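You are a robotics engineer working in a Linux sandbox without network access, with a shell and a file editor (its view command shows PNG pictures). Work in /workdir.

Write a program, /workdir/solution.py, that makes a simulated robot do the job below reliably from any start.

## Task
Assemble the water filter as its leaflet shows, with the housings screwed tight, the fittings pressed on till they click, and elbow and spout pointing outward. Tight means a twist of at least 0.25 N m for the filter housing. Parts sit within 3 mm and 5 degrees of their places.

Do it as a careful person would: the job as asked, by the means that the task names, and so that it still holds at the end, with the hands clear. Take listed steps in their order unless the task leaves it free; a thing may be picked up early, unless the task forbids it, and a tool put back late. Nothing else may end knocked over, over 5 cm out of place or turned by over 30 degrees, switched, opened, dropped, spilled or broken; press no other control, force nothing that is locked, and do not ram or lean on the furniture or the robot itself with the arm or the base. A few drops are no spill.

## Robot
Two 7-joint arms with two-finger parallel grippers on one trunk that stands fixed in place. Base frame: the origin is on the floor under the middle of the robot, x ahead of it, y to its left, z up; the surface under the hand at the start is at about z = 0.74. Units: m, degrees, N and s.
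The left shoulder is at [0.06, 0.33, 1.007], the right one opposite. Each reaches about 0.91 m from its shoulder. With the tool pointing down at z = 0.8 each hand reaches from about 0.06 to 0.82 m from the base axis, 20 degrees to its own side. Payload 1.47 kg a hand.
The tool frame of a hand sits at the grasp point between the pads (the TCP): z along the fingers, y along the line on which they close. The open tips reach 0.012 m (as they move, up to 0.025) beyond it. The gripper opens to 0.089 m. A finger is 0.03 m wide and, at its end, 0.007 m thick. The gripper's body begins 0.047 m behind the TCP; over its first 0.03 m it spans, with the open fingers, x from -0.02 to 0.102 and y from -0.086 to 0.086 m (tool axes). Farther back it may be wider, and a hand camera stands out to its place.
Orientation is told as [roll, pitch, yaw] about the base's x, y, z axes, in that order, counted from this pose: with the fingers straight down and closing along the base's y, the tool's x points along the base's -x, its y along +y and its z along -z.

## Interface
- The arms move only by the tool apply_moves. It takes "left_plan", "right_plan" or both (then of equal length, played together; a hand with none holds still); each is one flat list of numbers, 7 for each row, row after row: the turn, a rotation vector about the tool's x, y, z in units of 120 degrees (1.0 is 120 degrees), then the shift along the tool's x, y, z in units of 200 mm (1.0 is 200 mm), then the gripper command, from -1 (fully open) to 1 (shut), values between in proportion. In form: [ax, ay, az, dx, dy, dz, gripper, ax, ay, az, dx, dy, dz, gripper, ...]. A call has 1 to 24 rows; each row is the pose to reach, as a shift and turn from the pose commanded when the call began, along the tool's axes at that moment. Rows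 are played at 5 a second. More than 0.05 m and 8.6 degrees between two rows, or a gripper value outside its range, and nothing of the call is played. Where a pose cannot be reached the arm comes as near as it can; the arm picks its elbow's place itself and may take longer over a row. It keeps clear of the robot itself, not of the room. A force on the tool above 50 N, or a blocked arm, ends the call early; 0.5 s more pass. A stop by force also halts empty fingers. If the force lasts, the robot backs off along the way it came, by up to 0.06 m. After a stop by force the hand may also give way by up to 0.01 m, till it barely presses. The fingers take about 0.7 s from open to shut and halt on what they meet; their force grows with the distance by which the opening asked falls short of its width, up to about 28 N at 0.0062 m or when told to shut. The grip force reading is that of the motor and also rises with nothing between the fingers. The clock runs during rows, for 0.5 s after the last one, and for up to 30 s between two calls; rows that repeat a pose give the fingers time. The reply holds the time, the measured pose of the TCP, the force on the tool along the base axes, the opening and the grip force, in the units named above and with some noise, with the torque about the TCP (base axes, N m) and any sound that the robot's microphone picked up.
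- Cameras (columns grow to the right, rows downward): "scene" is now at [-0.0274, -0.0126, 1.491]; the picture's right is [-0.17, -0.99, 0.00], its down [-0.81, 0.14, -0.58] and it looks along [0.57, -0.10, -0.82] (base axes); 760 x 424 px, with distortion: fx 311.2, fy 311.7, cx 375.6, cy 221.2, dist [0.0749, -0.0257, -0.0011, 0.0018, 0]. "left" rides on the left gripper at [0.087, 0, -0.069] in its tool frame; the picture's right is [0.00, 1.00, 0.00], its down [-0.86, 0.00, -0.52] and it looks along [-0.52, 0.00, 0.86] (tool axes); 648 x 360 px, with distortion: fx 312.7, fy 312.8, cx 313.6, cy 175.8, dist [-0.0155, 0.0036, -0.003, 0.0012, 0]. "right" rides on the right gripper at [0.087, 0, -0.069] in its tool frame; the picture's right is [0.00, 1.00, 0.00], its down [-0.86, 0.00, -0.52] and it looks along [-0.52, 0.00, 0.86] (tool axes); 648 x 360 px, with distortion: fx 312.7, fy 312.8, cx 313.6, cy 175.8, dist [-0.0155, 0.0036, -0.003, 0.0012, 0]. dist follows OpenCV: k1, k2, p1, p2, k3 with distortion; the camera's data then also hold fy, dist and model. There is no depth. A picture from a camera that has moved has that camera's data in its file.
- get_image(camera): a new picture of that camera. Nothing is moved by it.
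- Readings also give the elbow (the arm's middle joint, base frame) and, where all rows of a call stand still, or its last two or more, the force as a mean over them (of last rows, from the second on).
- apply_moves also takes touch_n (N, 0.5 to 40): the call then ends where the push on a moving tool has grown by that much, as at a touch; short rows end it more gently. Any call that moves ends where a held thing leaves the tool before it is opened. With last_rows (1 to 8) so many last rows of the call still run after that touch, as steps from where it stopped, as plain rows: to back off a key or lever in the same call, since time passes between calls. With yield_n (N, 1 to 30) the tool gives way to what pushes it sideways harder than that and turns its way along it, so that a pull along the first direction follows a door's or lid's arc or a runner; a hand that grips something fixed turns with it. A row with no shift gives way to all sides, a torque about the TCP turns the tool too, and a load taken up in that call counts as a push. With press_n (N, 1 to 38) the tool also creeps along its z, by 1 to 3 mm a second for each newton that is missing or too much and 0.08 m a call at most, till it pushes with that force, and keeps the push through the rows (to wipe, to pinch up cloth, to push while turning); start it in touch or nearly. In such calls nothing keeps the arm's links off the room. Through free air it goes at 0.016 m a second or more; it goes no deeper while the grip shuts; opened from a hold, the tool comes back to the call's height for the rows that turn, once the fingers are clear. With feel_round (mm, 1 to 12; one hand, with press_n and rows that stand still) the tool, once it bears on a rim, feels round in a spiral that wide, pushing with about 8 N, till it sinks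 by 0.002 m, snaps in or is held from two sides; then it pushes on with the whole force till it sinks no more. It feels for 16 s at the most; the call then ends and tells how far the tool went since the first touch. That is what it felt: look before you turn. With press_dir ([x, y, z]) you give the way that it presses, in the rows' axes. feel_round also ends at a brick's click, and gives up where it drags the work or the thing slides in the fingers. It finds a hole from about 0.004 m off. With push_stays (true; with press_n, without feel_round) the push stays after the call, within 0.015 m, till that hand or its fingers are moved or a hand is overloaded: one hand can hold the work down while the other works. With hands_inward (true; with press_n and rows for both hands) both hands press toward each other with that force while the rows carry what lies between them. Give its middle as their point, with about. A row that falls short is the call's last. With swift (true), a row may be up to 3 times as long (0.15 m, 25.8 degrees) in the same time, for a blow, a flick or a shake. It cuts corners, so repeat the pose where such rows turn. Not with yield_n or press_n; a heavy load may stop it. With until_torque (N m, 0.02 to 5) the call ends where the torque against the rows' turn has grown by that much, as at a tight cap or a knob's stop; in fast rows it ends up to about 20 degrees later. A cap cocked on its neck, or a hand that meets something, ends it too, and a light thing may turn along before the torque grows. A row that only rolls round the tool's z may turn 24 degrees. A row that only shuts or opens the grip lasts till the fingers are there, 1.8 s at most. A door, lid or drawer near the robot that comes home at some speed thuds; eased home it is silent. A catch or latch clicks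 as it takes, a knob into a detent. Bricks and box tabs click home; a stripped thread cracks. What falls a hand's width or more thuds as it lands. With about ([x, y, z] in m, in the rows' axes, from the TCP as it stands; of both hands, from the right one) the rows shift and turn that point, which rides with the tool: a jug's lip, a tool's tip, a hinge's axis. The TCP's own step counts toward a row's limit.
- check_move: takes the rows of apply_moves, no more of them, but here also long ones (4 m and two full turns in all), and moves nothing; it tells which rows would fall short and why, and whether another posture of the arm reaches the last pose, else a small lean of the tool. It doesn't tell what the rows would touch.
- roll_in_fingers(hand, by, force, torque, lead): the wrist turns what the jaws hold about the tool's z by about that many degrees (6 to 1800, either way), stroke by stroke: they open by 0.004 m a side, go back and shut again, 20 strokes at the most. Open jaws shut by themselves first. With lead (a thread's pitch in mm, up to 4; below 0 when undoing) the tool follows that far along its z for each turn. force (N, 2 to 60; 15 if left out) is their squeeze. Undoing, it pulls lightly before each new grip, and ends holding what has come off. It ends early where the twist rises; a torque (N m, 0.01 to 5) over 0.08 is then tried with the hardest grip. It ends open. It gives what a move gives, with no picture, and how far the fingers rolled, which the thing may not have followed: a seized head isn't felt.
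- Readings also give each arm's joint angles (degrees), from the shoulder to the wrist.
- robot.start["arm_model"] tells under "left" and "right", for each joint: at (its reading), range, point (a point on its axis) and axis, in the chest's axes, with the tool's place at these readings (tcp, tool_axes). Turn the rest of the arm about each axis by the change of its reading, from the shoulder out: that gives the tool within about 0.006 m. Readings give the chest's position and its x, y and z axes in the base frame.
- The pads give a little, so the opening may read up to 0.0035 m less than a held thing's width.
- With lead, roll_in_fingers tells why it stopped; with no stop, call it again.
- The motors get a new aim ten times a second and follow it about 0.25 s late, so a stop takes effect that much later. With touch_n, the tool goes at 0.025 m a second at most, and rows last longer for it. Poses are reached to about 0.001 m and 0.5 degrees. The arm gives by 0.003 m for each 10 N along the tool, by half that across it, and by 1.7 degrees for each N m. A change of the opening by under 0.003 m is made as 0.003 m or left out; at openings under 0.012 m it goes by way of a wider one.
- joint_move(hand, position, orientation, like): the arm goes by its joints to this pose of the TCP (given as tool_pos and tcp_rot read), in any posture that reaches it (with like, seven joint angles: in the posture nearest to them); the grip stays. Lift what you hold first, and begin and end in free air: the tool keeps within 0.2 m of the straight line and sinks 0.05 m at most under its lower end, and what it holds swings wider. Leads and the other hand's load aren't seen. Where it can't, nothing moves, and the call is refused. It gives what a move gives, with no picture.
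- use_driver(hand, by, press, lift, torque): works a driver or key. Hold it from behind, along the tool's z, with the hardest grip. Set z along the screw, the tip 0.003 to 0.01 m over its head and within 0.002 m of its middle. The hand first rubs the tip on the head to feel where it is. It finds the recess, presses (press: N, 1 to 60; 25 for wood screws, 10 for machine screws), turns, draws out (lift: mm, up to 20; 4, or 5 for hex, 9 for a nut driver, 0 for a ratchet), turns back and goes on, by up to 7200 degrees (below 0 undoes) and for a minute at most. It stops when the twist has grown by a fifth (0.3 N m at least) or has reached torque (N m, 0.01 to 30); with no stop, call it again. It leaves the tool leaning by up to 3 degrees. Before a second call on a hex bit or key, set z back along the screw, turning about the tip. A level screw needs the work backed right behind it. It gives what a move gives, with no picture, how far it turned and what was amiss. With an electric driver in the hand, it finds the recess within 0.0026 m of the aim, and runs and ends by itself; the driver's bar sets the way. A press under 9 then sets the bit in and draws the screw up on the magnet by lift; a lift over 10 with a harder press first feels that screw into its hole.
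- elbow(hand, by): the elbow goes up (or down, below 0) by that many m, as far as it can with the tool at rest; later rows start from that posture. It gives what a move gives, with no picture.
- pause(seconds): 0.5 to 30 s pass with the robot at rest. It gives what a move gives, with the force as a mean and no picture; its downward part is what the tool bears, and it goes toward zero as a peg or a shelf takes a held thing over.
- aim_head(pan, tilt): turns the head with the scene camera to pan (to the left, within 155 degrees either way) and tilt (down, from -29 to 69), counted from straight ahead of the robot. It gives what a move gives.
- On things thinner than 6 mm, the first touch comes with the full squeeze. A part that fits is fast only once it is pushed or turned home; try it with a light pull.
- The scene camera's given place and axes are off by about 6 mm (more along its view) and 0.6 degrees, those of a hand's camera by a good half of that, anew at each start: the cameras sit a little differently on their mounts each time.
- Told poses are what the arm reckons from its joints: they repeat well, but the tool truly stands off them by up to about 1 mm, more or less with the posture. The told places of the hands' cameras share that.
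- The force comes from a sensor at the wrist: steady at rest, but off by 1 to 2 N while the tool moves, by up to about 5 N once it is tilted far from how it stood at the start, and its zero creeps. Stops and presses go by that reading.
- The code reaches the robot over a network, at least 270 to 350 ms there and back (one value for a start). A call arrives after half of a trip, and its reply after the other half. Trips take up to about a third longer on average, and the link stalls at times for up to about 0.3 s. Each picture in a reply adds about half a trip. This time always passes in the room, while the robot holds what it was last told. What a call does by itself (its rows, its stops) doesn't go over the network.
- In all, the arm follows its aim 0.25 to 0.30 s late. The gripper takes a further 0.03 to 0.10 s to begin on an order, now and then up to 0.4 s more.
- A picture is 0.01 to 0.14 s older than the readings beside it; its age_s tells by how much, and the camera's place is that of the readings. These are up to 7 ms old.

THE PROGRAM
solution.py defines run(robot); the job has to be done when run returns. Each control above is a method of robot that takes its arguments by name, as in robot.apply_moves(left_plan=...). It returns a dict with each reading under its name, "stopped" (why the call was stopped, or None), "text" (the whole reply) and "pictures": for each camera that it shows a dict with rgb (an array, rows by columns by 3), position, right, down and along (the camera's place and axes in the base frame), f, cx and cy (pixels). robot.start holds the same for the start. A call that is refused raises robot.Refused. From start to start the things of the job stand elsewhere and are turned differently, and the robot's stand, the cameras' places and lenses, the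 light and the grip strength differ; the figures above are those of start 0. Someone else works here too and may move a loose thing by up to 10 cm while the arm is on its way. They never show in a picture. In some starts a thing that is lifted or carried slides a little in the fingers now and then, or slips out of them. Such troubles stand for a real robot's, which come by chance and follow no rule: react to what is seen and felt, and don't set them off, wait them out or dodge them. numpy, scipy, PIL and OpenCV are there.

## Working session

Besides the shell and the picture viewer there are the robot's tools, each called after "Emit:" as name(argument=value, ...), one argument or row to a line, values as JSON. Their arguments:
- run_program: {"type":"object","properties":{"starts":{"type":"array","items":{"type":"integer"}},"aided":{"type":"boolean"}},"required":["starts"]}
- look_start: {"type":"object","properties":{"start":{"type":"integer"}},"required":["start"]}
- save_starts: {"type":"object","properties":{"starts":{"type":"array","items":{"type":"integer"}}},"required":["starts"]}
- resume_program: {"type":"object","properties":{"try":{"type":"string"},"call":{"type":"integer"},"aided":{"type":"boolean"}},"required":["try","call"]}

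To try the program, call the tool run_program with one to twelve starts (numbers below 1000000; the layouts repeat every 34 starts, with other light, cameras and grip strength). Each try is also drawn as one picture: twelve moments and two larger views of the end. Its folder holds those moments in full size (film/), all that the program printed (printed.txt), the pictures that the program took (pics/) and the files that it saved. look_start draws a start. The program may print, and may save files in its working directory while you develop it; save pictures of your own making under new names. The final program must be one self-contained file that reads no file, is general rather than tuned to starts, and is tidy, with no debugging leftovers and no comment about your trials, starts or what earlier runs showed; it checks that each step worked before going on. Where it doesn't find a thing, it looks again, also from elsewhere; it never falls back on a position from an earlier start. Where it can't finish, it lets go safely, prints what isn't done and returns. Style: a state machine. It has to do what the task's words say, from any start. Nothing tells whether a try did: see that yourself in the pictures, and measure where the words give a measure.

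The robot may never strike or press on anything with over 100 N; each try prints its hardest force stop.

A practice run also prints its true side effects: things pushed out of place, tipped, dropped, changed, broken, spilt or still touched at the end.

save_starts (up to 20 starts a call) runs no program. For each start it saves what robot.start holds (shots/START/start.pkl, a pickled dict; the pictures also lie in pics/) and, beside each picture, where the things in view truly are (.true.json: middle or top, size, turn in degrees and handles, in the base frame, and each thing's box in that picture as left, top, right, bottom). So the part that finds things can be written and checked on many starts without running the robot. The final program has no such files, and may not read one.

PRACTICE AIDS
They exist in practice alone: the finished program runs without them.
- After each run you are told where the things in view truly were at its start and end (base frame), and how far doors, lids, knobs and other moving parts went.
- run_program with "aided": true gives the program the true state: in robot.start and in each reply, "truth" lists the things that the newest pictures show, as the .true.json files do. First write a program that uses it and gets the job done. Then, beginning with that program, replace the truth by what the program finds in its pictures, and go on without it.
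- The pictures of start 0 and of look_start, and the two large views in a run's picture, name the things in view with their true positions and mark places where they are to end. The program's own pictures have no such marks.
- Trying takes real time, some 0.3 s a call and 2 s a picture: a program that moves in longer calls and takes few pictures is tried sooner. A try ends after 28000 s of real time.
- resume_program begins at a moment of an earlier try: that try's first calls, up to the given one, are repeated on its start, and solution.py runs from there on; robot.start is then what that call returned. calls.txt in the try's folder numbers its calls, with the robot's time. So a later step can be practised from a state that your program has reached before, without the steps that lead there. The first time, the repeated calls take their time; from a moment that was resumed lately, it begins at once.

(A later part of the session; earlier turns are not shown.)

Emit:
run_program(
  starts=[259,260,261,262,263,264,265,266],
  aided=true,
)

```text
start 259: the program ran to its end; ended at 989 s after 422 calls; force stops 0; side effects: none; picture: runs/039_start259/film.png
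truly, at the start (base frame, m): filter base middle [0.566, 0.016, 0.771], turned -91.0 degrees; sealing ring middle [0.47, 0.392, 0.758], turned -90.0 degrees; sediment cartridge middle [0.645, 0.305, 0.798], turned -90.0 degrees; cartridge plug middle [0.555, 0.375, 0.765], turned -90.0 degrees; sealing ring middle [0.47, 0.305, 0.758], turned -90.0 degrees; carbon cartridge middle [0.413, 0.111, 0.79], turned 23.0 degrees; cartridge plug middle [0.555, 0.305, 0.765], turned -90.0 degrees; sealing ring middle [0.47, 0.218, 0.758], turned -90.0 degrees; resin cartridge middle [0.542, 0.5, 0.758], turned -179.0 degrees; cartridge plug middle [0.659, 0.232, 0.763], turned 94.0 degrees; filter housing middle [0.441, -0.391, 0.775], turned -123.0 degrees; filter housing middle [0.561, -0.237, 0.776], turned -12.0 degrees; filter housing middle [0.666, -0.441, 0.772], turned -91.0 degrees; inlet elbow middle [0.526, -0.471, 0.749], turned 94.0 degrees; pressure gauge middle [0.478, -0.262, 0.765], turned 51.0 degrees; flow knob middle [0.359, -0.279, 0.752], turned -47.0 degrees
truly, at the end (base frame, m): filter base middle [0.565, 0.016, 0.771], turned -91.0 degrees; sealing ring middle [0.47, 0.392, 0.758], turned -90.0 degrees; sediment cartridge middle [0.645, 0.305, 0.798], turned -90.0 degrees; cartridge plug middle [0.555, 0.375, 0.765], turned -90.0 degrees; sealing ring middle [0.47, 0.305, 0.758], turned -90.0 degrees; carbon cartridge middle [0.413, 0.111, 0.79], turned 23.0 degrees; cartridge plug middle [0.555, 0.305, 0.765], turned -90.0 degrees; sealing ring middle [0.47, 0.218, 0.758], turned -90.0 degrees; resin cartridge middle [0.542, 0.5, 0.758], turned -179.0 degrees; cartridge plug middle [0.659, 0.232, 0.763], turned 94.0 degrees; filter housing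 middle [0.596, -0.071, 0.849], turned -170.0 degrees; filter housing middle [0.597, 0.016, 0.849], turned -149.0 degrees; filter housing middle [0.599, 0.103, 0.849], turned 155.0 degrees; inlet elbow middle [0.526, -0.471, 0.749], turned 94.0 degrees; pressure gauge middle [0.516, 0.057, 0.793], turned -97.0 degrees; flow knob middle [0.515, -0.018, 0.788], turned 105.0 degrees
4 mishaps; ['The filter is assembled.'] [] ring 174 ring 240 ring 316 sediment 210 carbon 210 resin 578 plug 184 plug 253 plug 331 elbow 606 real 1456 s, sim 989 s

start 260: the program ran to its end; ended at 1617 s after 682 calls; force stops 0; side effects: none; picture: runs/039_start260/film.png
truly, at the start (base frame, m): filter base middle [0.52, 0.005, 0.771], turned -90.0 degrees; sealing ring middle [0.434, 0.383, 0.758], turned -88.0 degrees; sediment cartridge middle [0.576, 0.288, 0.798], turned -5.0 degrees; cartridge plug middle [0.604, 0.368, 0.763], turned -175.0 degrees; sealing ring middle [0.438, 0.296, 0.758], turned -88.0 degrees; carbon cartridge middle [0.652, 0.051, 0.79], turned 104.0 degrees; cartridge plug middle [0.523, 0.3, 0.765], turned -88.0 degrees; sealing ring middle [0.441, 0.209, 0.758], turned -88.0 degrees; resin cartridge middle [0.47, 0.502, 0.79], turned -143.0 degrees; cartridge plug middle [0.376, 0.259, 0.755], turned -167.0 degrees; filter housing middle [0.347, -0.152, 0.772], turned 107.0 degrees; filter housing middle [0.577, -0.308, 0.776], turned 4.0 degrees; filter housing middle [0.678, -0.407, 0.768], turned 38.0 degrees; inlet elbow middle [0.373, 0.057, 0.749], turned 168.0 degrees; pressure gauge middle [0.476, -0.25, 0.765], turned 61.0 degrees; flow knob middle [0.559, -0.454, 0.754], turned -167.0 degrees
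truly, at the end (base frame, m): filter base middle [0.52, 0.005, 0.771], turned -90.0 degrees; sealing ring middle [0.434, 0.383, 0.758], turned -88.0 degrees; sediment cartridge middle [0.576, 0.288, 0.798], turned -5.0 degrees; cartridge plug middle [0.604, 0.368, 0.763], turned -175.0 degrees; sealing ring middle [0.438, 0.296, 0.758], turned -88.0 degrees; carbon cartridge middle [0.652, 0.051, 0.79], turned 104.0 degrees; cartridge plug middle [0.523, 0.3, 0.765], turned -88.0 degrees; sealing ring middle [0.441, 0.209, 0.758], turned -88.0 degrees; resin cartridge middle [0.47, 0.502, 0.79], turned -143.0 degrees; cartridge plug middle [0.376, 0.259, 0.755], turned -167.0 degrees; filter housing middle [0.552, 0.005, 0.849], turned 165.0 degrees; filter housing middle [0.552, 0.092, 0.849], turned 167.0 degrees; filter housing middle [0.552, -0.082, 0.849], turned -62.0 degrees; inlet elbow middle [0.606, 0.489, 0.756], turned 28.0 degrees; pressure gauge middle [0.138, -0.168, 0.063], turned -102.0 degrees; flow knob middle [0.47, -0.03, 0.788], turned -153.0 degrees
3 mishaps; ['Not done: gauge (stage 8)'] ['CAP'] ring 163 ring 233 ring 312 sediment 199 carbon 116 resin 591 plug 239 plug 318 plug 400 gauge 999 elbow 393 real 2445 s, sim 1617 s

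start 261: the program ran to its end; ended at 1605 s after 590 calls; force stops 0; side effects: none; picture: runs/039_start261/film.png
truly, at the start (base frame, m): filter base middle [0.473, -0.035, 0.771], turned 0.0 degrees; sealing ring middle [0.424, 0.38, 0.758], turned -94.0 degrees; sediment cartridge middle [0.596, 0.24, 0.798], turned 113.0 degrees; cartridge plug middle [0.58, 0.336, 0.763], turned 68.0 degrees; sealing ring middle [0.418, 0.293, 0.758], turned -94.0 degrees; carbon cartridge middle [0.328, 0.315, 0.79], turned -172.0 degrees; cartridge plug middle [0.531, 0.255, 0.762], turned -134.0 degrees; sealing ring middle [0.412, 0.206, 0.758], turned -94.0 degrees; resin cartridge middle [0.686, 0.46, 0.79], turned 134.0 degrees; cartridge plug middle [0.392, 0.076, 0.755], turned 5.0 degrees; filter housing middle [0.68, -0.397, 0.768], turned 88.0 degrees; filter housing middle [0.583, -0.349, 0.776], turned -88.0 degrees; filter housing middle [0.458, -0.469, 0.768], turned 162.0 degrees; inlet elbow middle [0.336, -0.431, 0.749], turned 102.0 degrees; pressure gauge middle [0.484, -0.258, 0.765], turned -121.0 degrees; flow knob middle [0.34, -0.242, 0.752], turned -75.0 degrees
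truly, at the end (base frame, m): filter base middle [0.473, -0.035, 0.771], turned 0.0 degrees; sealing ring middle [0.424, 0.38, 0.758], turned -94.0 degrees; sediment cartridge middle [0.596, 0.24, 0.798], turned 113.0 degrees; cartridge plug middle [0.58, 0.336, 0.763], turned 68.0 degrees; sealing ring middle [0.418, 0.293, 0.758], turned -94.0 degrees; carbon cartridge middle [0.328, 0.315, 0.79], turned -172.0 degrees; cartridge plug middle [0.531, 0.255, 0.762], turned -134.0 degrees; sealing ring middle [0.412, 0.206, 0.758], turned -94.0 degrees; resin cartridge middle [0.686, 0.46, 0.79], turned 134.0 degrees; cartridge plug middle [0.392, 0.076, 0.755], turned 5.0 degrees; filter housing middle [0.386, -0.002, 0.849], turned -107.0 degrees; filter housing middle [0.56, -0.004, 0.849], turned -58.0 degrees; filter housing middle [0.473, -0.003, 0.849], turned -119.0 degrees; inlet elbow middle [0.336, -0.431, 0.749], turned 102.0 degrees; pressure gauge middle [0.484, -0.258, 0.765], turned -121.0 degrees; flow knob middle [0.507, -0.085, 0.788], turned -120.0 degrees
4 mishaps; ['Not done: gauge (stage 8), spout (stage '] ['CAP'] ring 212 ring 219 ring 257 sediment 322 carbon 351 resin 481 plug 147 plug 168 plug 223 gauge 183 elbow 349 real 2445 s, sim 1604 s

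start 262: the program ran to its end; ended at 1252 s after 527 calls; force stops 0; side effects: none; picture: runs/039_start262/film.png
truly, at the start (base frame, m): filter base middle [0.555, -0.104, 0.771], turned -91.0 degrees; sealing ring middle [0.42, 0.292, 0.758], turned -90.0 degrees; sediment cartridge middle [0.567, 0.207, 0.798], turned 167.0 degrees; cartridge plug middle [0.587, 0.146, 0.763], turned 19.0 degrees; sealing ring middle [0.42, 0.205, 0.758], turned -90.0 degrees; carbon cartridge middle [0.402, 0.378, 0.79], turned -23.0 degrees; cartridge plug middle [0.59, 0.274, 0.763], turned 64.0 degrees; sealing ring middle [0.42, 0.118, 0.758], turned -90.0 degrees; resin cartridge middle [0.495, 0.402, 0.79], turned -58.0 degrees; cartridge plug middle [0.376, 0.028, 0.755], turned -34.0 degrees; filter housing middle [0.387, -0.147, 0.768], turned -107.0 degrees; filter housing middle [0.596, -0.406, 0.776], turned 47.0 degrees; filter housing middle [0.335, -0.479, 0.768], turned -145.0 degrees; inlet elbow middle [0.346, -0.541, 0.749], turned -3.0 degrees; pressure gauge middle [0.486, -0.336, 0.765], turned 104.0 degrees; flow knob middle [0.552, -0.298, 0.76], turned -6.0 degrees
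truly, at the end (base frame, m): filter base middle [0.553, -0.106, 0.771], turned -92.0 degrees; sealing ring middle [0.42, 0.292, 0.758], turned -90.0 degrees; sediment cartridge middle [0.567, 0.207, 0.798], turned 167.0 degrees; cartridge plug middle [0.587, 0.146, 0.763], turned 19.0 degrees; sealing ring middle [0.42, 0.205, 0.758], turned -90.0 degrees; carbon cartridge middle [0.402, 0.378, 0.79], turned -23.0 degrees; cartridge plug middle [0.59, 0.274, 0.763], turned 64.0 degrees; sealing ring middle [0.42, 0.118, 0.758], turned -90.0 degrees; resin cartridge middle [0.495, 0.402, 0.79], turned -58.0 degrees; cartridge plug middle [0.376, 0.028, 0.755], turned -34.0 degrees; filter housing middle [0.587, -0.02, 0.849], turned -167.0 degrees; filter housing middle [0.582, -0.194, 0.849], turned -77.0 degrees; filter housing middle [0.585, -0.107, 0.849], turned -62.0 degrees; inlet elbow middle [0.346, -0.541, 0.749], turned -3.0 degrees; pressure gauge middle [0.504, -0.064, 0.793], turned -15.0 degrees; flow knob middle [0.501, -0.139, 0.788], turned 46.0 degrees
4 mishaps; ['The filter is assembled.'] [] ring 218 ring 280 ring 352 sediment 230 carbon 520 resin 603 plug 203 plug 278 plug 327 elbow 578 real 1769 s, sim 1251 s

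start 263: the program ran to its end; ended at 918 s after 405 calls; force stops 0; side effects: none; picture: runs/039_start263/film.png
truly, at the start (base frame, m): filter base middle [0.605, 0.02, 0.771], turned -80.0 degrees; sealing ring middle [0.57, 0.392, 0.758], turned -90.0 degrees; sediment cartridge middle [0.755, 0.354, 0.798], turned 137.0 degrees; cartridge plug middle [0.655, 0.375, 0.765], turned -90.0 degrees; sealing ring middle [0.57, 0.305, 0.758], turned -90.0 degrees; carbon cartridge middle [0.79, 0.131, 0.758], turned -164.0 degrees; cartridge plug middle [0.734, 0.239, 0.763], turned -84.0 degrees; sealing ring middle [0.57, 0.218, 0.758], turned -90.0 degrees; resin cartridge middle [0.687, 0.54, 0.79], turned -64.0 degrees; cartridge plug middle [0.471, 0.077, 0.755], turned 105.0 degrees; filter housing middle [0.608, -0.186, 0.775], turned 100.0 degrees; filter housing middle [0.732, -0.294, 0.81], turned -90.0 degrees; filter housing middle [0.567, -0.577, 0.768], turned 15.0 degrees; inlet elbow middle [0.829, -0.47, 0.749], turned 128.0 degrees; pressure gauge middle [0.589, -0.329, 0.765], turned -80.0 degrees; flow knob middle [0.681, -0.221, 0.76], turned 122.0 degrees
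truly, at the end (base frame, m): filter base middle [0.604, 0.02, 0.771], turned -81.0 degrees; sealing ring middle [0.57, 0.392, 0.758], turned -90.0 degrees; sediment cartridge middle [0.755, 0.354, 0.798], turned 137.0 degrees; cartridge plug middle [0.655, 0.375, 0.765], turned -90.0 degrees; sealing ring middle [0.57, 0.305, 0.758], turned -90.0 degrees; carbon cartridge middle [0.79, 0.131, 0.758], turned -164.0 degrees; cartridge plug middle [0.734, 0.239, 0.763], turned -84.0 degrees; sealing ring middle [0.57, 0.218, 0.758], turned -90.0 degrees; resin cartridge middle [0.687, 0.54, 0.79], turned -64.0 degrees; cartridge plug middle [0.471, 0.077, 0.755], turned 105.0 degrees; filter housing middle [0.636, 0.025, 0.849], turned 159.0 degrees; filter housing middle [0.65, -0.061, 0.849], turned -72.0 degrees; filter housing middle [0.622, 0.111, 0.849], turned -157.0 degrees; inlet elbow middle [0.829, -0.47, 0.749], turned 128.0 degrees; pressure gauge middle [0.548, 0.051, 0.793], turned -75.0 degrees; flow knob middle [0.56, -0.023, 0.788], turned -158.0 degrees
4 mishaps; ['The filter is assembled.'] [] ring 121 ring 205 ring 291 sediment 278 carbon 199 resin 603 plug 198 plug 213 plug 257 elbow 667 real 1374 s, sim 917 s

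start 264: the program ran to its end; ended at 1738 s after 635 calls; force stops 0; side effects: none; picture: runs/039_start264/film.png
truly, at the start (base frame, m): filter base middle [0.531, 0.007, 0.771], turned 54.0 degrees; sealing ring middle [0.47, 0.392, 0.758], turned -90.0 degrees; sediment cartridge middle [0.645, 0.305, 0.798], turned -90.0 degrees; cartridge plug middle [0.593, 0.362, 0.763], turned 5.0 degrees; sealing ring middle [0.47, 0.305, 0.758], turned -90.0 degrees; carbon cartridge middle [0.62, 0.215, 0.798], turned -72.0 degrees; cartridge plug middle [0.655, 0.361, 0.763], turned -52.0 degrees; sealing ring middle [0.47, 0.218, 0.758], turned -90.0 degrees; resin cartridge middle [0.408, 0.468, 0.79], turned 125.0 degrees; cartridge plug middle [0.583, 0.438, 0.755], turned -1.0 degrees; filter housing middle [0.65, -0.208, 0.81], turned -90.0 degrees; filter housing middle [0.639, -0.319, 0.776], turned -130.0 degrees; filter housing middle [0.748, -0.396, 0.772], turned 0.0 degrees; inlet elbow middle [0.52, -0.477, 0.749], turned 2.0 degrees; pressure gauge middle [0.457, -0.264, 0.765], turned 92.0 degrees; flow knob middle [0.59, -0.204, 0.76], turned -148.0 degrees
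truly, at the end (base frame, m): filter base middle [0.53, 0.007, 0.771], turned 55.0 degrees; sealing ring middle [0.47, 0.392, 0.758], turned -90.0 degrees; sediment cartridge middle [0.645, 0.305, 0.798], turned -90.0 degrees; cartridge plug middle [0.593, 0.362, 0.763], turned 5.0 degrees; sealing ring middle [0.47, 0.305, 0.758], turned -90.0 degrees; carbon cartridge middle [0.62, 0.215, 0.798], turned -72.0 degrees; cartridge plug middle [0.655, 0.361, 0.763], turned -52.0 degrees; sealing ring middle [0.47, 0.218, 0.758], turned -90.0 degrees; resin cartridge middle [0.408, 0.468, 0.79], turned 125.0 degrees; cartridge plug middle [0.583, 0.438, 0.755], turned -1.0 degrees; filter housing middle [0.555, 0.096, 0.849], turned -6.0 degrees; filter housing middle [0.504, 0.026, 0.849], turned -50.0 degrees; filter housing middle [0.454, -0.045, 0.849], turned -111.0 degrees; inlet elbow middle [0.52, -0.477, 0.749], turned 2.0 degrees; pressure gauge middle [0.457, -0.264, 0.765], turned 92.0 degrees; flow knob middle [0.591, 0.007, 0.788], turned -99.0 degrees
9 mishaps; ['Not done: gauge (stage 8), spout (stage '] ['CAP'] ring 265 ring 197 ring 149 sediment 401 carbon 224 resin 401 plug 446 plug 367 plug 292 gauge 230 elbow 362 real 2412 s, sim 1737 s

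start 265: the program ran to its end; ended at 1770 s after 763 calls; force stops 0; side effects: none; picture: runs/039_start265/film.png
truly, at the start (base frame, m): filter base middle [0.61, 0.05, 0.771], turned -100.0 degrees; sealing ring middle [0.52, 0.442, 0.758], turned -90.0 degrees; sediment cartridge middle [0.695, 0.355, 0.798], turned -90.0 degrees; cartridge plug middle [0.605, 0.425, 0.765], turned -90.0 degrees; sealing ring middle [0.52, 0.355, 0.758], turned -90.0 degrees; carbon cartridge middle [0.643, 0.543, 0.79], turned -110.0 degrees; cartridge plug middle [0.714, 0.419, 0.763], turned -82.0 degrees; sealing ring middle [0.52, 0.268, 0.758], turned -90.0 degrees; resin cartridge middle [0.702, 0.275, 0.798], turned -5.0 degrees; cartridge plug middle [0.554, 0.526, 0.755], turned 169.0 degrees; filter housing middle [0.608, -0.43, 0.768], turned -124.0 degrees; filter housing middle [0.739, -0.25, 0.775], turned -14.0 degrees; filter housing middle [0.683, -0.37, 0.775], turned -87.0 degrees; inlet elbow middle [0.76, -0.013, 0.749], turned -97.0 degrees; pressure gauge middle [0.619, -0.194, 0.765], turned 80.0 degrees; flow knob middle [0.445, -0.134, 0.752], turned -44.0 degrees
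truly, at the end (base frame, m): filter base middle [0.611, 0.049, 0.771], turned -100.0 degrees; sealing ring middle [0.52, 0.442, 0.758], turned -90.0 degrees; sediment cartridge middle [0.695, 0.355, 0.798], turned -90.0 degrees; cartridge plug middle [0.605, 0.425, 0.765], turned -90.0 degrees; sealing ring middle [0.52, 0.355, 0.758], turned -90.0 degrees; carbon cartridge middle [0.643, 0.543, 0.79], turned -110.0 degrees; cartridge plug middle [0.714, 0.419, 0.763], turned -82.0 degrees; sealing ring middle [0.52, 0.268, 0.758], turned -90.0 degrees; resin cartridge middle [0.702, 0.275, 0.798], turned -5.0 degrees; cartridge plug middle [0.554, 0.526, 0.755], turned 169.0 degrees; filter housing middle [0.643, 0.044, 0.849], turned 142.0 degrees; filter housing middle [0.657, 0.13, 0.849], turned -131.0 degrees; filter housing middle [0.628, -0.042, 0.849], turned -125.0 degrees; inlet elbow middle [0.76, -0.013, 0.749], turned -97.0 degrees; pressure gauge middle [0.549, -0.549, 0.757], turned -154.0 degrees; flow knob middle [0.556, 0.023, 0.788], turned -13.0 degrees
6 mishaps; ['Not done: gauge (stage 8)'] ['CAP'] ring 197 ring 257 ring 329 sediment 231 carbon 501 resin 327 plug 317 plug 400 plug 481 gauge 647 elbow 261 real 2425 s, sim 1769 s

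start 266: the program ran to its end; ended at 970 s after 439 calls; force stops 0; side effects: none; picture: runs/039_start266/film.png
truly, at the start (base frame, m): filter base middle [0.643, -0.036, 0.771], turned -88.0 degrees; sealing ring middle [0.52, 0.342, 0.758], turned -90.0 degrees; sediment cartridge middle [0.665, 0.318, 0.798], turned 94.0 degrees; cartridge plug middle [0.605, 0.325, 0.765], turned -90.0 degrees; sealing ring middle [0.52, 0.255, 0.758], turned -90.0 degrees; carbon cartridge middle [0.679, 0.466, 0.79], turned -100.0 degrees; cartridge plug middle [0.671, 0.256, 0.763], turned 80.0 degrees; sealing ring middle [0.52, 0.168, 0.758], turned -90.0 degrees; resin cartridge middle [0.454, 0.213, 0.79], turned 121.0 degrees; cartridge plug middle [0.775, 0.334, 0.755], turned 52.0 degrees; filter housing middle [0.481, -0.191, 0.773], turned 90.0 degrees; filter housing middle [0.682, -0.37, 0.776], turned -130.0 degrees; filter housing middle [0.592, -0.246, 0.776], turned 91.0 degrees; inlet elbow middle [0.673, -0.549, 0.749], turned 14.0 degrees; pressure gauge middle [0.538, -0.324, 0.765], turned 127.0 degrees; flow knob middle [0.785, -0.205, 0.752], turned -91.0 degrees
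truly, at the end (base frame, m): filter base middle [0.642, -0.036, 0.771], turned -88.0 degrees; sealing ring middle [0.52, 0.342, 0.758], turned -90.0 degrees; sediment cartridge middle [0.665, 0.318, 0.798], turned 94.0 degrees; cartridge plug middle [0.605, 0.325, 0.765], turned -90.0 degrees; sealing ring middle [0.52, 0.255, 0.758], turned -90.0 degrees; carbon cartridge middle [0.679, 0.466, 0.79], turned -100.0 degrees; cartridge plug middle [0.671, 0.256, 0.763], turned 80.0 degrees; sealing ring middle [0.52, 0.168, 0.758], turned -90.0 degrees; resin cartridge middle [0.454, 0.213, 0.79], turned 121.0 degrees; cartridge plug middle [0.775, 0.334, 0.755], turned 52.0 degrees; filter housing middle [0.674, -0.035, 0.849], turned -117.0 degrees; filter housing middle [0.677, -0.122, 0.849], turned -162.0 degrees; filter housing middle [0.671, 0.052, 0.849], turned -179.0 degrees; inlet elbow middle [0.673, -0.549, 0.749], turned 14.0 degrees; pressure gauge middle [0.591, 0.002, 0.793], turned 47.0 degrees; flow knob middle [0.593, -0.073, 0.788], turned -76.0 degrees
4 mishaps; ['The filter is assembled.'] [] ring 191 ring 255 ring 330 sediment 267 carbon 502 resin 404 plug 235 plug 313 plug 395 elbow 635 real 1357 s, sim 969 s
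```

```bash
cd /workdir; for s in 259 260 261 262 263 264 265 266; do echo "=== $s"; grep -nE "^(==|While|DROP|FAIL)|give_up|shove|lay_down|release height.*w 12|snap$|find (gauge|spout )" runs/039_start$s/trace.txt | grep -v "spout board" | cut -c1-135 | awk '/DROP/{f=1} f' | awk '/find .* False/{n++; last=$0; next} {if(n){print "   (" n " failed finds) " last; n=0}; print} END{if(n) print "   (" n " failed finds) " last}' ; done
```

```text
=== 259
107:DROP spout at [ 534.9 -142.6  967.2]
108:While in 'carry': DROPPED spout
113:     find spout True [ 472.5 -230.   757.3] sup 0.28 match 0.25 
118:== right spout step 16 cost 9.6 lean 17/75 w12 at [ 472.5 -230.   757.3] tilt 91
121:While in 'reach': things near the spout are not where they were
   (5 failed finds) 141:     find gauge False [ 459 -265  761] sup 0.42 match 0.29 
145:     find gauge True [ 460.2 -265.8  762.9] sup 0.41 match 0.28 truth-est [-1.2 -0.2 -0.9] tilt 65/63
150:== right spout step 15 cost 12.5 lean 47/45 w12 at [ 473.1 -230.5  757.3] tilt 92
156:DROP spout at [ 519.7 -120.9  904. ]
157:While in 'carry': DROPPED spout
   (1 failed finds) 163:     find spout False [ 678 -175  751  673 -187  759  430  333  783  458  277  788] sup 0.48 match 0.32 
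168:     find spout True [ 674.5 -178.2  751.7] sup 0.42 match 0.42 
173:== right spout step 16 cost 10.1 lean 16/75 w12 at [ 674.5 -178.2  751.7] tilt 89
187:   745 s call 297 snap 89 release height 3.3 F [-0.4  0.1  1. ] w 12.1
192:== right spout step 15 cost 1.3 lean 0/0 w12 at [487.4 -73.2 864.2] tilt 0
211:   798 s call 326 snap 98 release height -0.4 F [-8.  -2.9 25.2] w 12.1
218:== left gauge step 12 cost 4.7 lean 18/45 w34 at [ 460.2 -265.8  762.9] tilt 63
226:DROP gauge at [ 408.1 -208.5  850.9]
227:While in 'carry': DROPPED gauge
233:     find gauge True [ 415.8 -204.2  756.8] sup 0.39 match 0.01 truth-est [-0.8 -0.8  0.2] tilt 92/92
238:== right gauge ASIDE [435.1 -29.9 740. ] tilt 0 cost 10.1 lean 35/60 w34 at [ 415.8 -204.2  756.8] tilt 92
255:== left gauge step 12 cost 1.4 lean 0/0 w34 at [434.8 -30.2 757.1] tilt 0
=== 260
120:DROP spout at [ 491.1 -178.   978.3]
121:While in 'carry': DROPPED spout
126:     find spout True [ 401.6 -219.2  754.7] sup 0.39 match 0.38 
131:== right spout ASIDE [ 777.9 -529.8  749.5] tilt 90 cost 7.0 lean 4/0 w12 at [ 401.6 -219.2  754.7] tilt 88
141:   482 s call 201 snap 67 release height -0.1 F [0.4 0.3 0.9] w 12.0
146:== right spout step 16 cost 7.7 lean 61/30 w12 at [ 705.9 -469.4  749.4] tilt 91
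159:   542 s call 225 snap 75 release height 0.3 F [-0.2 -0.5  1. ] w 12.0
164:== right spout step 15 cost 1.0 lean 0/0 w12 at [ 437.3 -107.6  865.5] tilt 0
170:DROP spout at [ 467.6 -104.   974.7]
171:While in 'carry': DROPPED spout
   (1 failed finds) 177:     find spout False [ 423 -154  751  422 -155  752  420 -159  750] sup 0.22 match 0.12 
181:     find spout True [ 423.1 -154.4  752.9] sup 0.48 match 0.37 
186:== right spout step 16 cost 7.9 lean 44/45 w12 at [ 423.1 -154.4  752.9] tilt 89
203:   716 s call 290 snap 94 release height -0.7 F [-0.4  0.1  7.8] w 12.0
208:== right spout step 15 cost 1.7 lean 0/0 w12 at [478.4 -67.7 865.5] tilt 0
225:   773 s call 319 snap 103 release height -1.7 F [-6.4 -4.6 24.4] w 12.0
232:== right gauge step 12 cost 1.5 lean 0/0 w34 at [ 476.2 -250.2  765.1] tilt 0
239:DROP gauge at [ 457.3 -106.6 1081.6]
242:While in 'carry': DROPPED gauge
   (12 failed finds) 293:     find gauge False [] sup 0.21 match 0.10 
299:== left elbow ASIDE [615.4 496.  740. ] tilt 0 cost 8.4 lean 29/60 w44 at [373.4  56.8 749.7] tilt 88
   (19 failed finds) 392:     find gauge False [] sup 0.57 match 0.05 
=== 261
109:DROP spout at [ 580.6 -112.5  955. ]
110:While in 'carry': DROPPED spout
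   (1 failed finds) 115:     find spout False [] sup 0.16 match 0.09 
120:     find spout True [ 640.6 -127.1  814.4] sup 0.22 match -0.07 
129:     find spout True [ 661.2 -143.7  754.5] sup 0.38 match 0.25 
133:== right spout step 16 cost 12.5 lean 26/60 w12 at [ 661.2 -143.7  754.5] tilt 85
151:== right spout step 15 cost 1.4 lean 15/15 w12 at [609.5 -92.7 866.1] tilt 0
155:While in 'reach': things near the spout are not where they were
   (11 failed finds) 202:     find spout False [] sup 0.20 match 0.03 
206:     find spout True [ 419.4 -474.1  756.3] sup 0.35 match 0.27 
212:== right spout step 16 cost 7.2 lean 10/75 w12 at [ 419.4 -474.1  756.3] tilt 85
215:While in 'reach': things near the spout are not where they were
   (13 failed finds) 272:     find spout False [] sup 0.25 match 0.03 
282:     find spout True [548.8 -57.8 854.3] sup 0.13 match 0.01 
285:== left spout step 15 cost 8.8 lean 35/0 w12 at [548.8 -57.8 854.3] tilt 35
291:DROP spout at [ 572.5  -67.8 1000.6]
292:While in 'carry': DROPPED spout
   (9 failed finds) 331:     find spout False [] sup 0.31 match 0.09 
=== 262
116:DROP spout at [ 509.3 -252.3  975. ]
117:While in 'carry': DROPPED spout
122:     find spout True [ 510.6 -350.8  759.5] sup 0.34 match 0.38 
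127:== right spout step 16 cost 9.4 lean 18/75 w12 at [ 510.6 -350.8  759.5] tilt 92
144:   502 s call 215 snap 65 release height -2.2 F [ 0.1 -1.7  1.9] w 12.1
149:== right spout step 15 cost 1.2 lean 0/0 w12 at [ 466.2 -218.2  864. ] tilt 0
155:DROP spout at [ 495.8 -212.5  972.2]
157:While in 'carry': DROPPED spout
162:     find spout True [ 444.1 -284.9  753.6] sup 0.50 match 0.38 
168:== right spout step 16 cost 8.2 lean 31/60 w12 at [ 444.1 -284.9  753.6] tilt 91
185:   634 s call 271 snap 82 release height -0.6 F [-0.7  0.3  6.4] w 12.1
190:== right spout step 15 cost 1.6 lean 0/0 w12 at [ 516.1 -182.6  863.9] tilt 0
211:   711 s call 303 snap 91 release height -3.0 F [-5.6 -3.9 25.5] w 12.1
218:== right gauge step 12 cost 1.9 lean 15/15 w34 at [ 485.4 -334.7  765.1] tilt 0
225:DROP gauge at [490.3 -68.7 917.9]
226:While in 'carry': DROPPED gauge
   (13 failed finds) 280:     find gauge False [ 845  106  777  833  138  809  817  161  818  881 -321  758] sup 0.12 match 0.07 
287:== right gauge ASIDE [ 556.4 -384.9  765. ] tilt 90 cost 9.5 lean 60/30 w34 at [ 346.9 -201.8  756.8] tilt 180
305:== right gauge step 12 cost 5.2 lean 31/60 w34 at [ 563.1 -368.4  764.7] tilt 91
=== 263
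132:DROP spout at [ 586.  -128.4  967. ]
133:While in 'carry': DROPPED spout
138:     find spout True [ 591.5 -223.7  756.1] sup 0.29 match 0.25 
143:== right spout step 16 cost 9.0 lean 45/45 w20 at [ 591.5 -223.7  756.1] tilt 90
165:== right spout step 15 cost 1.0 lean 0/0 w12 at [ 546.9 -113.7  866. ] tilt 0
169:While in 'reach': things near the spout are not where they were
174:== right spout step 15 cost 1.1 lean 0/0 w12 at [ 545.8 -119.3  866. ] tilt 0
179:DROP spout at [572.2 -93.5 955.8]
180:While in 'carry': DROPPED spout
   (3 failed finds) 197:     find spout False [] sup 0.12 match -0.05 
201:     find spout True [ 578.2 -185.1  784.8] sup 0.18 match 0.04 
205:== right spout step 15 cost 3.3 lean 51/30 w12 at [ 578.2 -185.1  784.8] tilt 81
224:   800 s call 337 snap 102 release height 2.1 F [-3.6 -2.1 17.1] w 12.1
231:== right gauge step 12 cost 1.4 lean 0/0 w34 at [ 587.9 -329.3  765.1] tilt 0
238:DROP gauge at [ 593.5 -316.   845.7]
239:While in 'carry': DROPPED gauge
244:     find gauge True [ 592.5 -316.3  765.1] sup 0.74 match 0.52 truth-est [ 0.5  0.3 -0.1] tilt 0/0
248:== right gauge step 12 cost 1.4 lean 0/0 w34 at [ 592.5 -316.3  765.1] tilt 0
=== 264
109:DROP spout at [ 635.7 -197.8  941.1]
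110:While in 'carry': DROPPED spout
115:     find spout True [ 618.4 -141.6  812.4] sup 0.19 match -0.08 
120:== right spout step 16 cost 7.7 lean 18/75 w12 at [ 618.4 -141.6  812.4] tilt 61
138:   460 s call 205 snap 67 release height -2.7 F [ 0.5 -0.3  7. ] w 12.0
143:== left spout step 15 cost 1.3 lean 0/0 w12 at [612.1  33.8 864.6] tilt 0
149:DROP spout at [632.2  62.1 973.3]
150:While in 'carry': DROPPED spout
   (2 failed finds) 159:     find spout False [] sup 0.25 match 0.03 
163:     find spout True [653.4 -43.5 813.4] sup 0.19 match 0.07 
169:== right spout ASIDE [ 715.2 -362.1  749.5] tilt 90 cost 7.8 lean 45/15 w12 at [653.4 -43.5 813.4] tilt 144
172:While in 'reach': things near the spout are not where they were
   (10 failed finds) 217:     find spout False [] sup 0.16 match -0.03 
221:     find spout True [629.1  93.2 851.4] sup 0.26 match 0.06 
226:== right spout step 15 cost 11.6 lean 46/60 w12 at [629.1  93.2 851.4] tilt 106
231:While in 'grasp': the hand met something on its way to the spout
236:== right spout step 15 cost 14.6 lean 57/60 w12 at [628.5  94.2 851.4] tilt 105
242:While in 'grasp': the hand met something on its way to the spout
247:== right spout step 15 cost 14.5 lean 57/60 w12 at [629.8  94.1 851.5] tilt 105
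252:While in 'grasp': the hand met something on its way to the spout
257:== right spout step 15 cost 14.6 lean 57/60 w12 at [630.9  94.1 851.6] tilt 105
262:While in 'grasp': the hand met something on its way to the spout
267:== left spout ASIDE [616.7 243.7 905.2] tilt 105 cost 4.5 lean 6/6 w2 at [632.1  94.1 851.6] tilt 105
271:While in 'reach': things near the spout are not where they were
   (17 failed finds) 348:     find spout False [901 156 757 628  78 825] sup 0.20 match 0.00 
352:     find spout True [671.8  64.3 866.4] sup 0.32 match 0.15 
355:== left spout ASIDE [575.2  61.1 780.3] tilt 6 cost 10.4 lean 21/21 w2 at [671.8  64.3 866.4] tilt 6
359:While in 'reach': things near the spout are not where they were
   (7 failed finds) 391:     find spout False [] sup 0.23 match -0.03 
=== 265
134:DROP spout at [ 598.3 -172.7  984.6]
135:While in 'carry': DROPPED spout
140:     find spout True [ 492.2 -128.8  752.2] sup 0.50 match 0.38 
145:== right spout step 16 cost 8.8 lean 49/45 w12 at [ 492.2 -128.8  752.2] tilt 94
151:While in 'grasp': the hand met something on its way to the spout
157:== right spout step 16 cost 8.6 lean 49/45 w12 at [ 490.6 -127.7  751.5] tilt 94
174:   583 s call 253 snap 80 release height -1.7 F [-0.2  0.3  1.5] w 12.0
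179:== right spout step 15 cost 0.9 lean 0/0 w12 at [512.7 -55.8 865.5] tilt 0
183:While in 'reach': things near the spout are not where they were
   (9 failed finds) 219:     find gauge False [ 610 -175  762  611 -176  761] sup 0.28 match -0.02 
223:     find gauge True [ 611.4 -177.6  763.3] sup 0.29 match 0.23 truth-est [-0.4  1.6 -1.3] tilt 65/65
227:== right spout step 15 cost 1.3 lean 15/15 w12 at [511.9 -57.3 865.5] tilt 0
232:DROP spout at [541.9 -45.9 961.5]
233:While in 'carry': DROPPED spout
   (4 failed finds) 252:     find spout False [] sup 0.18 match -0.02 
256:     find spout True [435.4  -1.8 771.6] sup 0.33 match 0.26 
261:== right spout step 15 cost 9.9 lean 50/60 w12 at [435.4  -1.8 771.6] tilt 107
283:  1041 s call 460 snap 131 release height -3.9 F [2.8 0.8 0. ] w 12.0
290:== right gauge step 12 cost 4.9 lean 5/60 w34 at [ 611.4 -177.6  763.3] tilt 65
297:DROP gauge at [604.7 -89.2 994.9]
298:While in 'carry': DROPPED gauge
   (30 failed finds) 436:     find gauge False [979 159 751] sup 0.20 match -0.00 
=== 266
112:DROP spout at [ 600.4 -178.4  968.5]
113:While in 'carry': DROPPED spout
118:     find spout True [ 580.8 -259.4  778.1] sup 0.20 match 0.08 
122:== right spout step 15 cost 3.3 lean 44/30 w12 at [ 580.8 -259.4  778.1] tilt 73
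128:DROP spout at [ 572.1 -271.1  868.4]
129:While in 'carry': DROPPED spout
134:     find spout True [ 562.5 -238.   749.2] sup 0.43 match 0.46 
138:== right gauge ASIDE [ 520.1 -540.1  740. ] tilt 0 cost 1.4 lean 0/0 w34 at [ 537.4 -324.2  765.1] tilt 0
141:While in 'reach': things near the gauge are not where they were
   (9 failed finds) 179:     find gauge False [ 501 -332  762] sup 0.15 match 0.02 
183:     find gauge True [ 501.6 -332.5  762.4] sup 0.38 match 0.22 truth-est [-0.6  0.5 -0.4] tilt 66/66
188:== right spout step 16 cost 8.6 lean 17/75 w12 at [ 562.5 -238.   749.2] tilt 89
210:== right spout step 15 cost 1.5 lean 0/0 w12 at [ 602.5 -110.1  864.6] tilt 0
234:== right gauge step 12 cost 5.8 lean 15/60 w34 at [ 501.6 -332.5  762.4] tilt 66
241:DROP gauge at [ 523.7  -27.8 1035. ]
243:While in 'carry': DROPPED gauge
247:     find gauge True [524.7 -47.6 754.6] sup 0.27 match 0.08 truth-est [ 0.3 -0.4 -0.6] tilt 65/63
251:== left gauge step 12 cost 3.4 lean 18/45 w34 at [524.7 -47.6 754.6] tilt 63
```

```bash
cd /workdir && sed -n 133,175p runs/039_start261/trace.txt | cut -c1-190; sed -n 261,290p runs/039_start265/trace.txt | cut -c1-190
```

```text
== right spout step 16 cost 12.5 lean 26/60 w12 at [ 661.2 -143.7  754.5] tilt 85
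   481 s call 207 snap 61 reach 
     route room 35 2
     confirm spout True sup 0.49 match 0.38 [-0.7 -1.3 -0. ] [-0.1 -0.1  0.7] 
   513 s call 212 snap 62 grasp 
   524 s call 216 snap 63 carry  w 11.9
   532 s call 218 snap 64 align 
     held sup 0.57 0.49  [-0.1 -0.  -0.2] [ 0.1 -0.1 -0.1]  log 222
     base sup 0.56 [-1.1  1.9  0.4] [-0.06, 0.0, -0.11] truth-est [ 0.3 -2.2  0. ] tilt 0/0
     held sup 0.53 0.41  [-0.5 -0.1 -0.3] [ 0.1 -0.1 -0. ]  log 226
     base sup 0.62 [ 0.  -0.7  0.4] [-0.1, 0.07, 0.24] truth-est [ 0.3 -1.5  0. ] tilt 0/0
   542 s call 226 snap 65 insert 
     ! 227 apply_moves {'touch_n': 4} ['stopped in row 15 (right hand): the force on the tool changed by as much as was asked']
   546 s call 227 snap 66 release height -0.2 F [-0.5  0.1  0.3] w 11.9
   549 s call 229 snap 67 check 
     base sup 0.60 [-0.4 -0.7  0.6] [-0.13, -0.04, -0.22] truth-est [ 0.3 -2.   0. ] tilt 0/0
     confirm spout True sup 0.31 match 0.06 [0.1 0.6 0. ] [-0.   0.  -0.6] 
   550 s call 231 snap 68 decide 
== right spout step 15 cost 1.4 lean 15/15 w12 at [609.5 -92.7 866.1] tilt 0
   550 s call 231 snap 69 reach 
     route room 35 3
     confirm spout False sup 0.22 match -0.01 [0. 0. 0.] [ 0. -0.  0.] 
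While in 'reach': things near the spout are not where they were
   564 s call 238 snap 70 recover 
   567 s call 239 snap 71 decide 
   567 s call 239 snap 72 hunt missing ['spout board', 'spout']
     route room 35 4
     find spout board True [ 516.1 -307.2  757. ] sup 0.00 match -0.03 
     find spout False [] sup 0.17 match 0.01 
     cpu 12 s
   586 s call 251 snap 73 decide 
   586 s call 251 snap 74 hunt missing ['spout']
     route room 35 2
     find spout False [] sup 0.18 match -0.07 
     cpu 11 s
   614 s call 262 snap 75 decide 
   614 s call 262 snap 76 hunt missing ['spout']
     find spout False [ 804 -141  816] sup 0.14 match 0.22 
     cpu 12 s
   641 s call 272 snap 77 decide 
   641 s call 272 snap 78 hunt missing ['spout']
     find spout False [538 230 855] sup 0.44 match 0.08 
     cpu 9 s
== right spout step 15 cost 9.9 lean 50/60 w12 at [435.4  -1.8 771.6] tilt 107
   970 s call 429 snap 125 reach 
     route room 35 2
     confirm spout True sup 0.54 match 0.43 [-0.7 -0.2 -0.1] [0.  0.2 0.2] 
   986 s call 434 snap 126 grasp 
   996 s call 438 snap 127 carry  w 12.0
     route room 35 3
     ! REFUSED joint_move it found no way there; nothing moved
  1012 s call 443 snap 128 align 
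     held sup 0.84 0.80  [0.4 0.2 0.2] [-0.  -0.2  0.1]  log 447
     base sup 0.54 [ 1.   0.4 -0.1] [0.11, 0.03, 0.06] truth-est [-0.5 -1.   0. ] tilt 0/0
     held sup 0.64 0.89 SLID [-0.3 -0.5  1.4] [-0.3  0.5  0.4]  log 451
     base sup 0.54 [0.6 0.3 0.1] [0.16, 0.01, 0.0] truth-est [-1.4 -1.3  0. ] tilt 0/0
  1022 s call 451 snap 129 insert 
     ! 452 apply_moves {'touch_n': 4} ['stopped in row 8 (right hand): the force on the tool changed by as much as was asked']
     ! 453 apply_moves {'press_n': 10, 'feel_round': 4} ['the right tool went since the first touch: [0.0, -0.0002, -0.0113]', 'stopped in row 4 (right hand): it sank and bears again, or is 
     {'press_n': 10, 'feel_round': 4} turned 1 moved [  0.   -0.4 -11.4] F [-1.2 -0.6  4.3] Tz -0.03 w 12.0
  1028 s call 453 snap 130 press height 1.7 F [-0.9 -1.   5.4]
     {'press_n': 18} turned 0 moved [ 0.1  0.  -0.4] F [-7.  -4.5 16. ] Tz -0.14 w 12.0
     {'press_n': 26} turned 0 moved [ 0.2  0.4 -0.7] F [-9.9 -6.3 24.5] Tz -0.19 w 12.0
     {'press_n': 34} turned 0 moved [ 1.4 -0.5 -5.2] F [-10.2  -7.3  30.6] Tz -0.16 w 12.0
     ! 460 apply_moves {'touch_n': 5} ['stopped in row 4 (right hand): the force on the tool changed by as much as was asked']
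  1041 s call 460 snap 131 release height -3.9 F [2.8 0.8 0. ] w 12.0
  1044 s call 462 snap 132 check 
     base sup 0.55 [-0.1 -0.8 -0.1] [0.19, 0.08, 0.32] truth-est [-0.6 -1.   0. ] tilt 0/0
     confirm spout True sup 0.62 match 0.00 [ 0.  -0.4  0.1] [0.4 1.7 1.1] 
  1046 s call 464 snap 133 decide 
  1046 s call 464 snap 134 inspect 
  1046 s call 464 snap 135 decide 
== right gauge step 12 cost 4.9 lean 5/60 w34 at [ 611.4 -177.6  763.3] tilt 65
```

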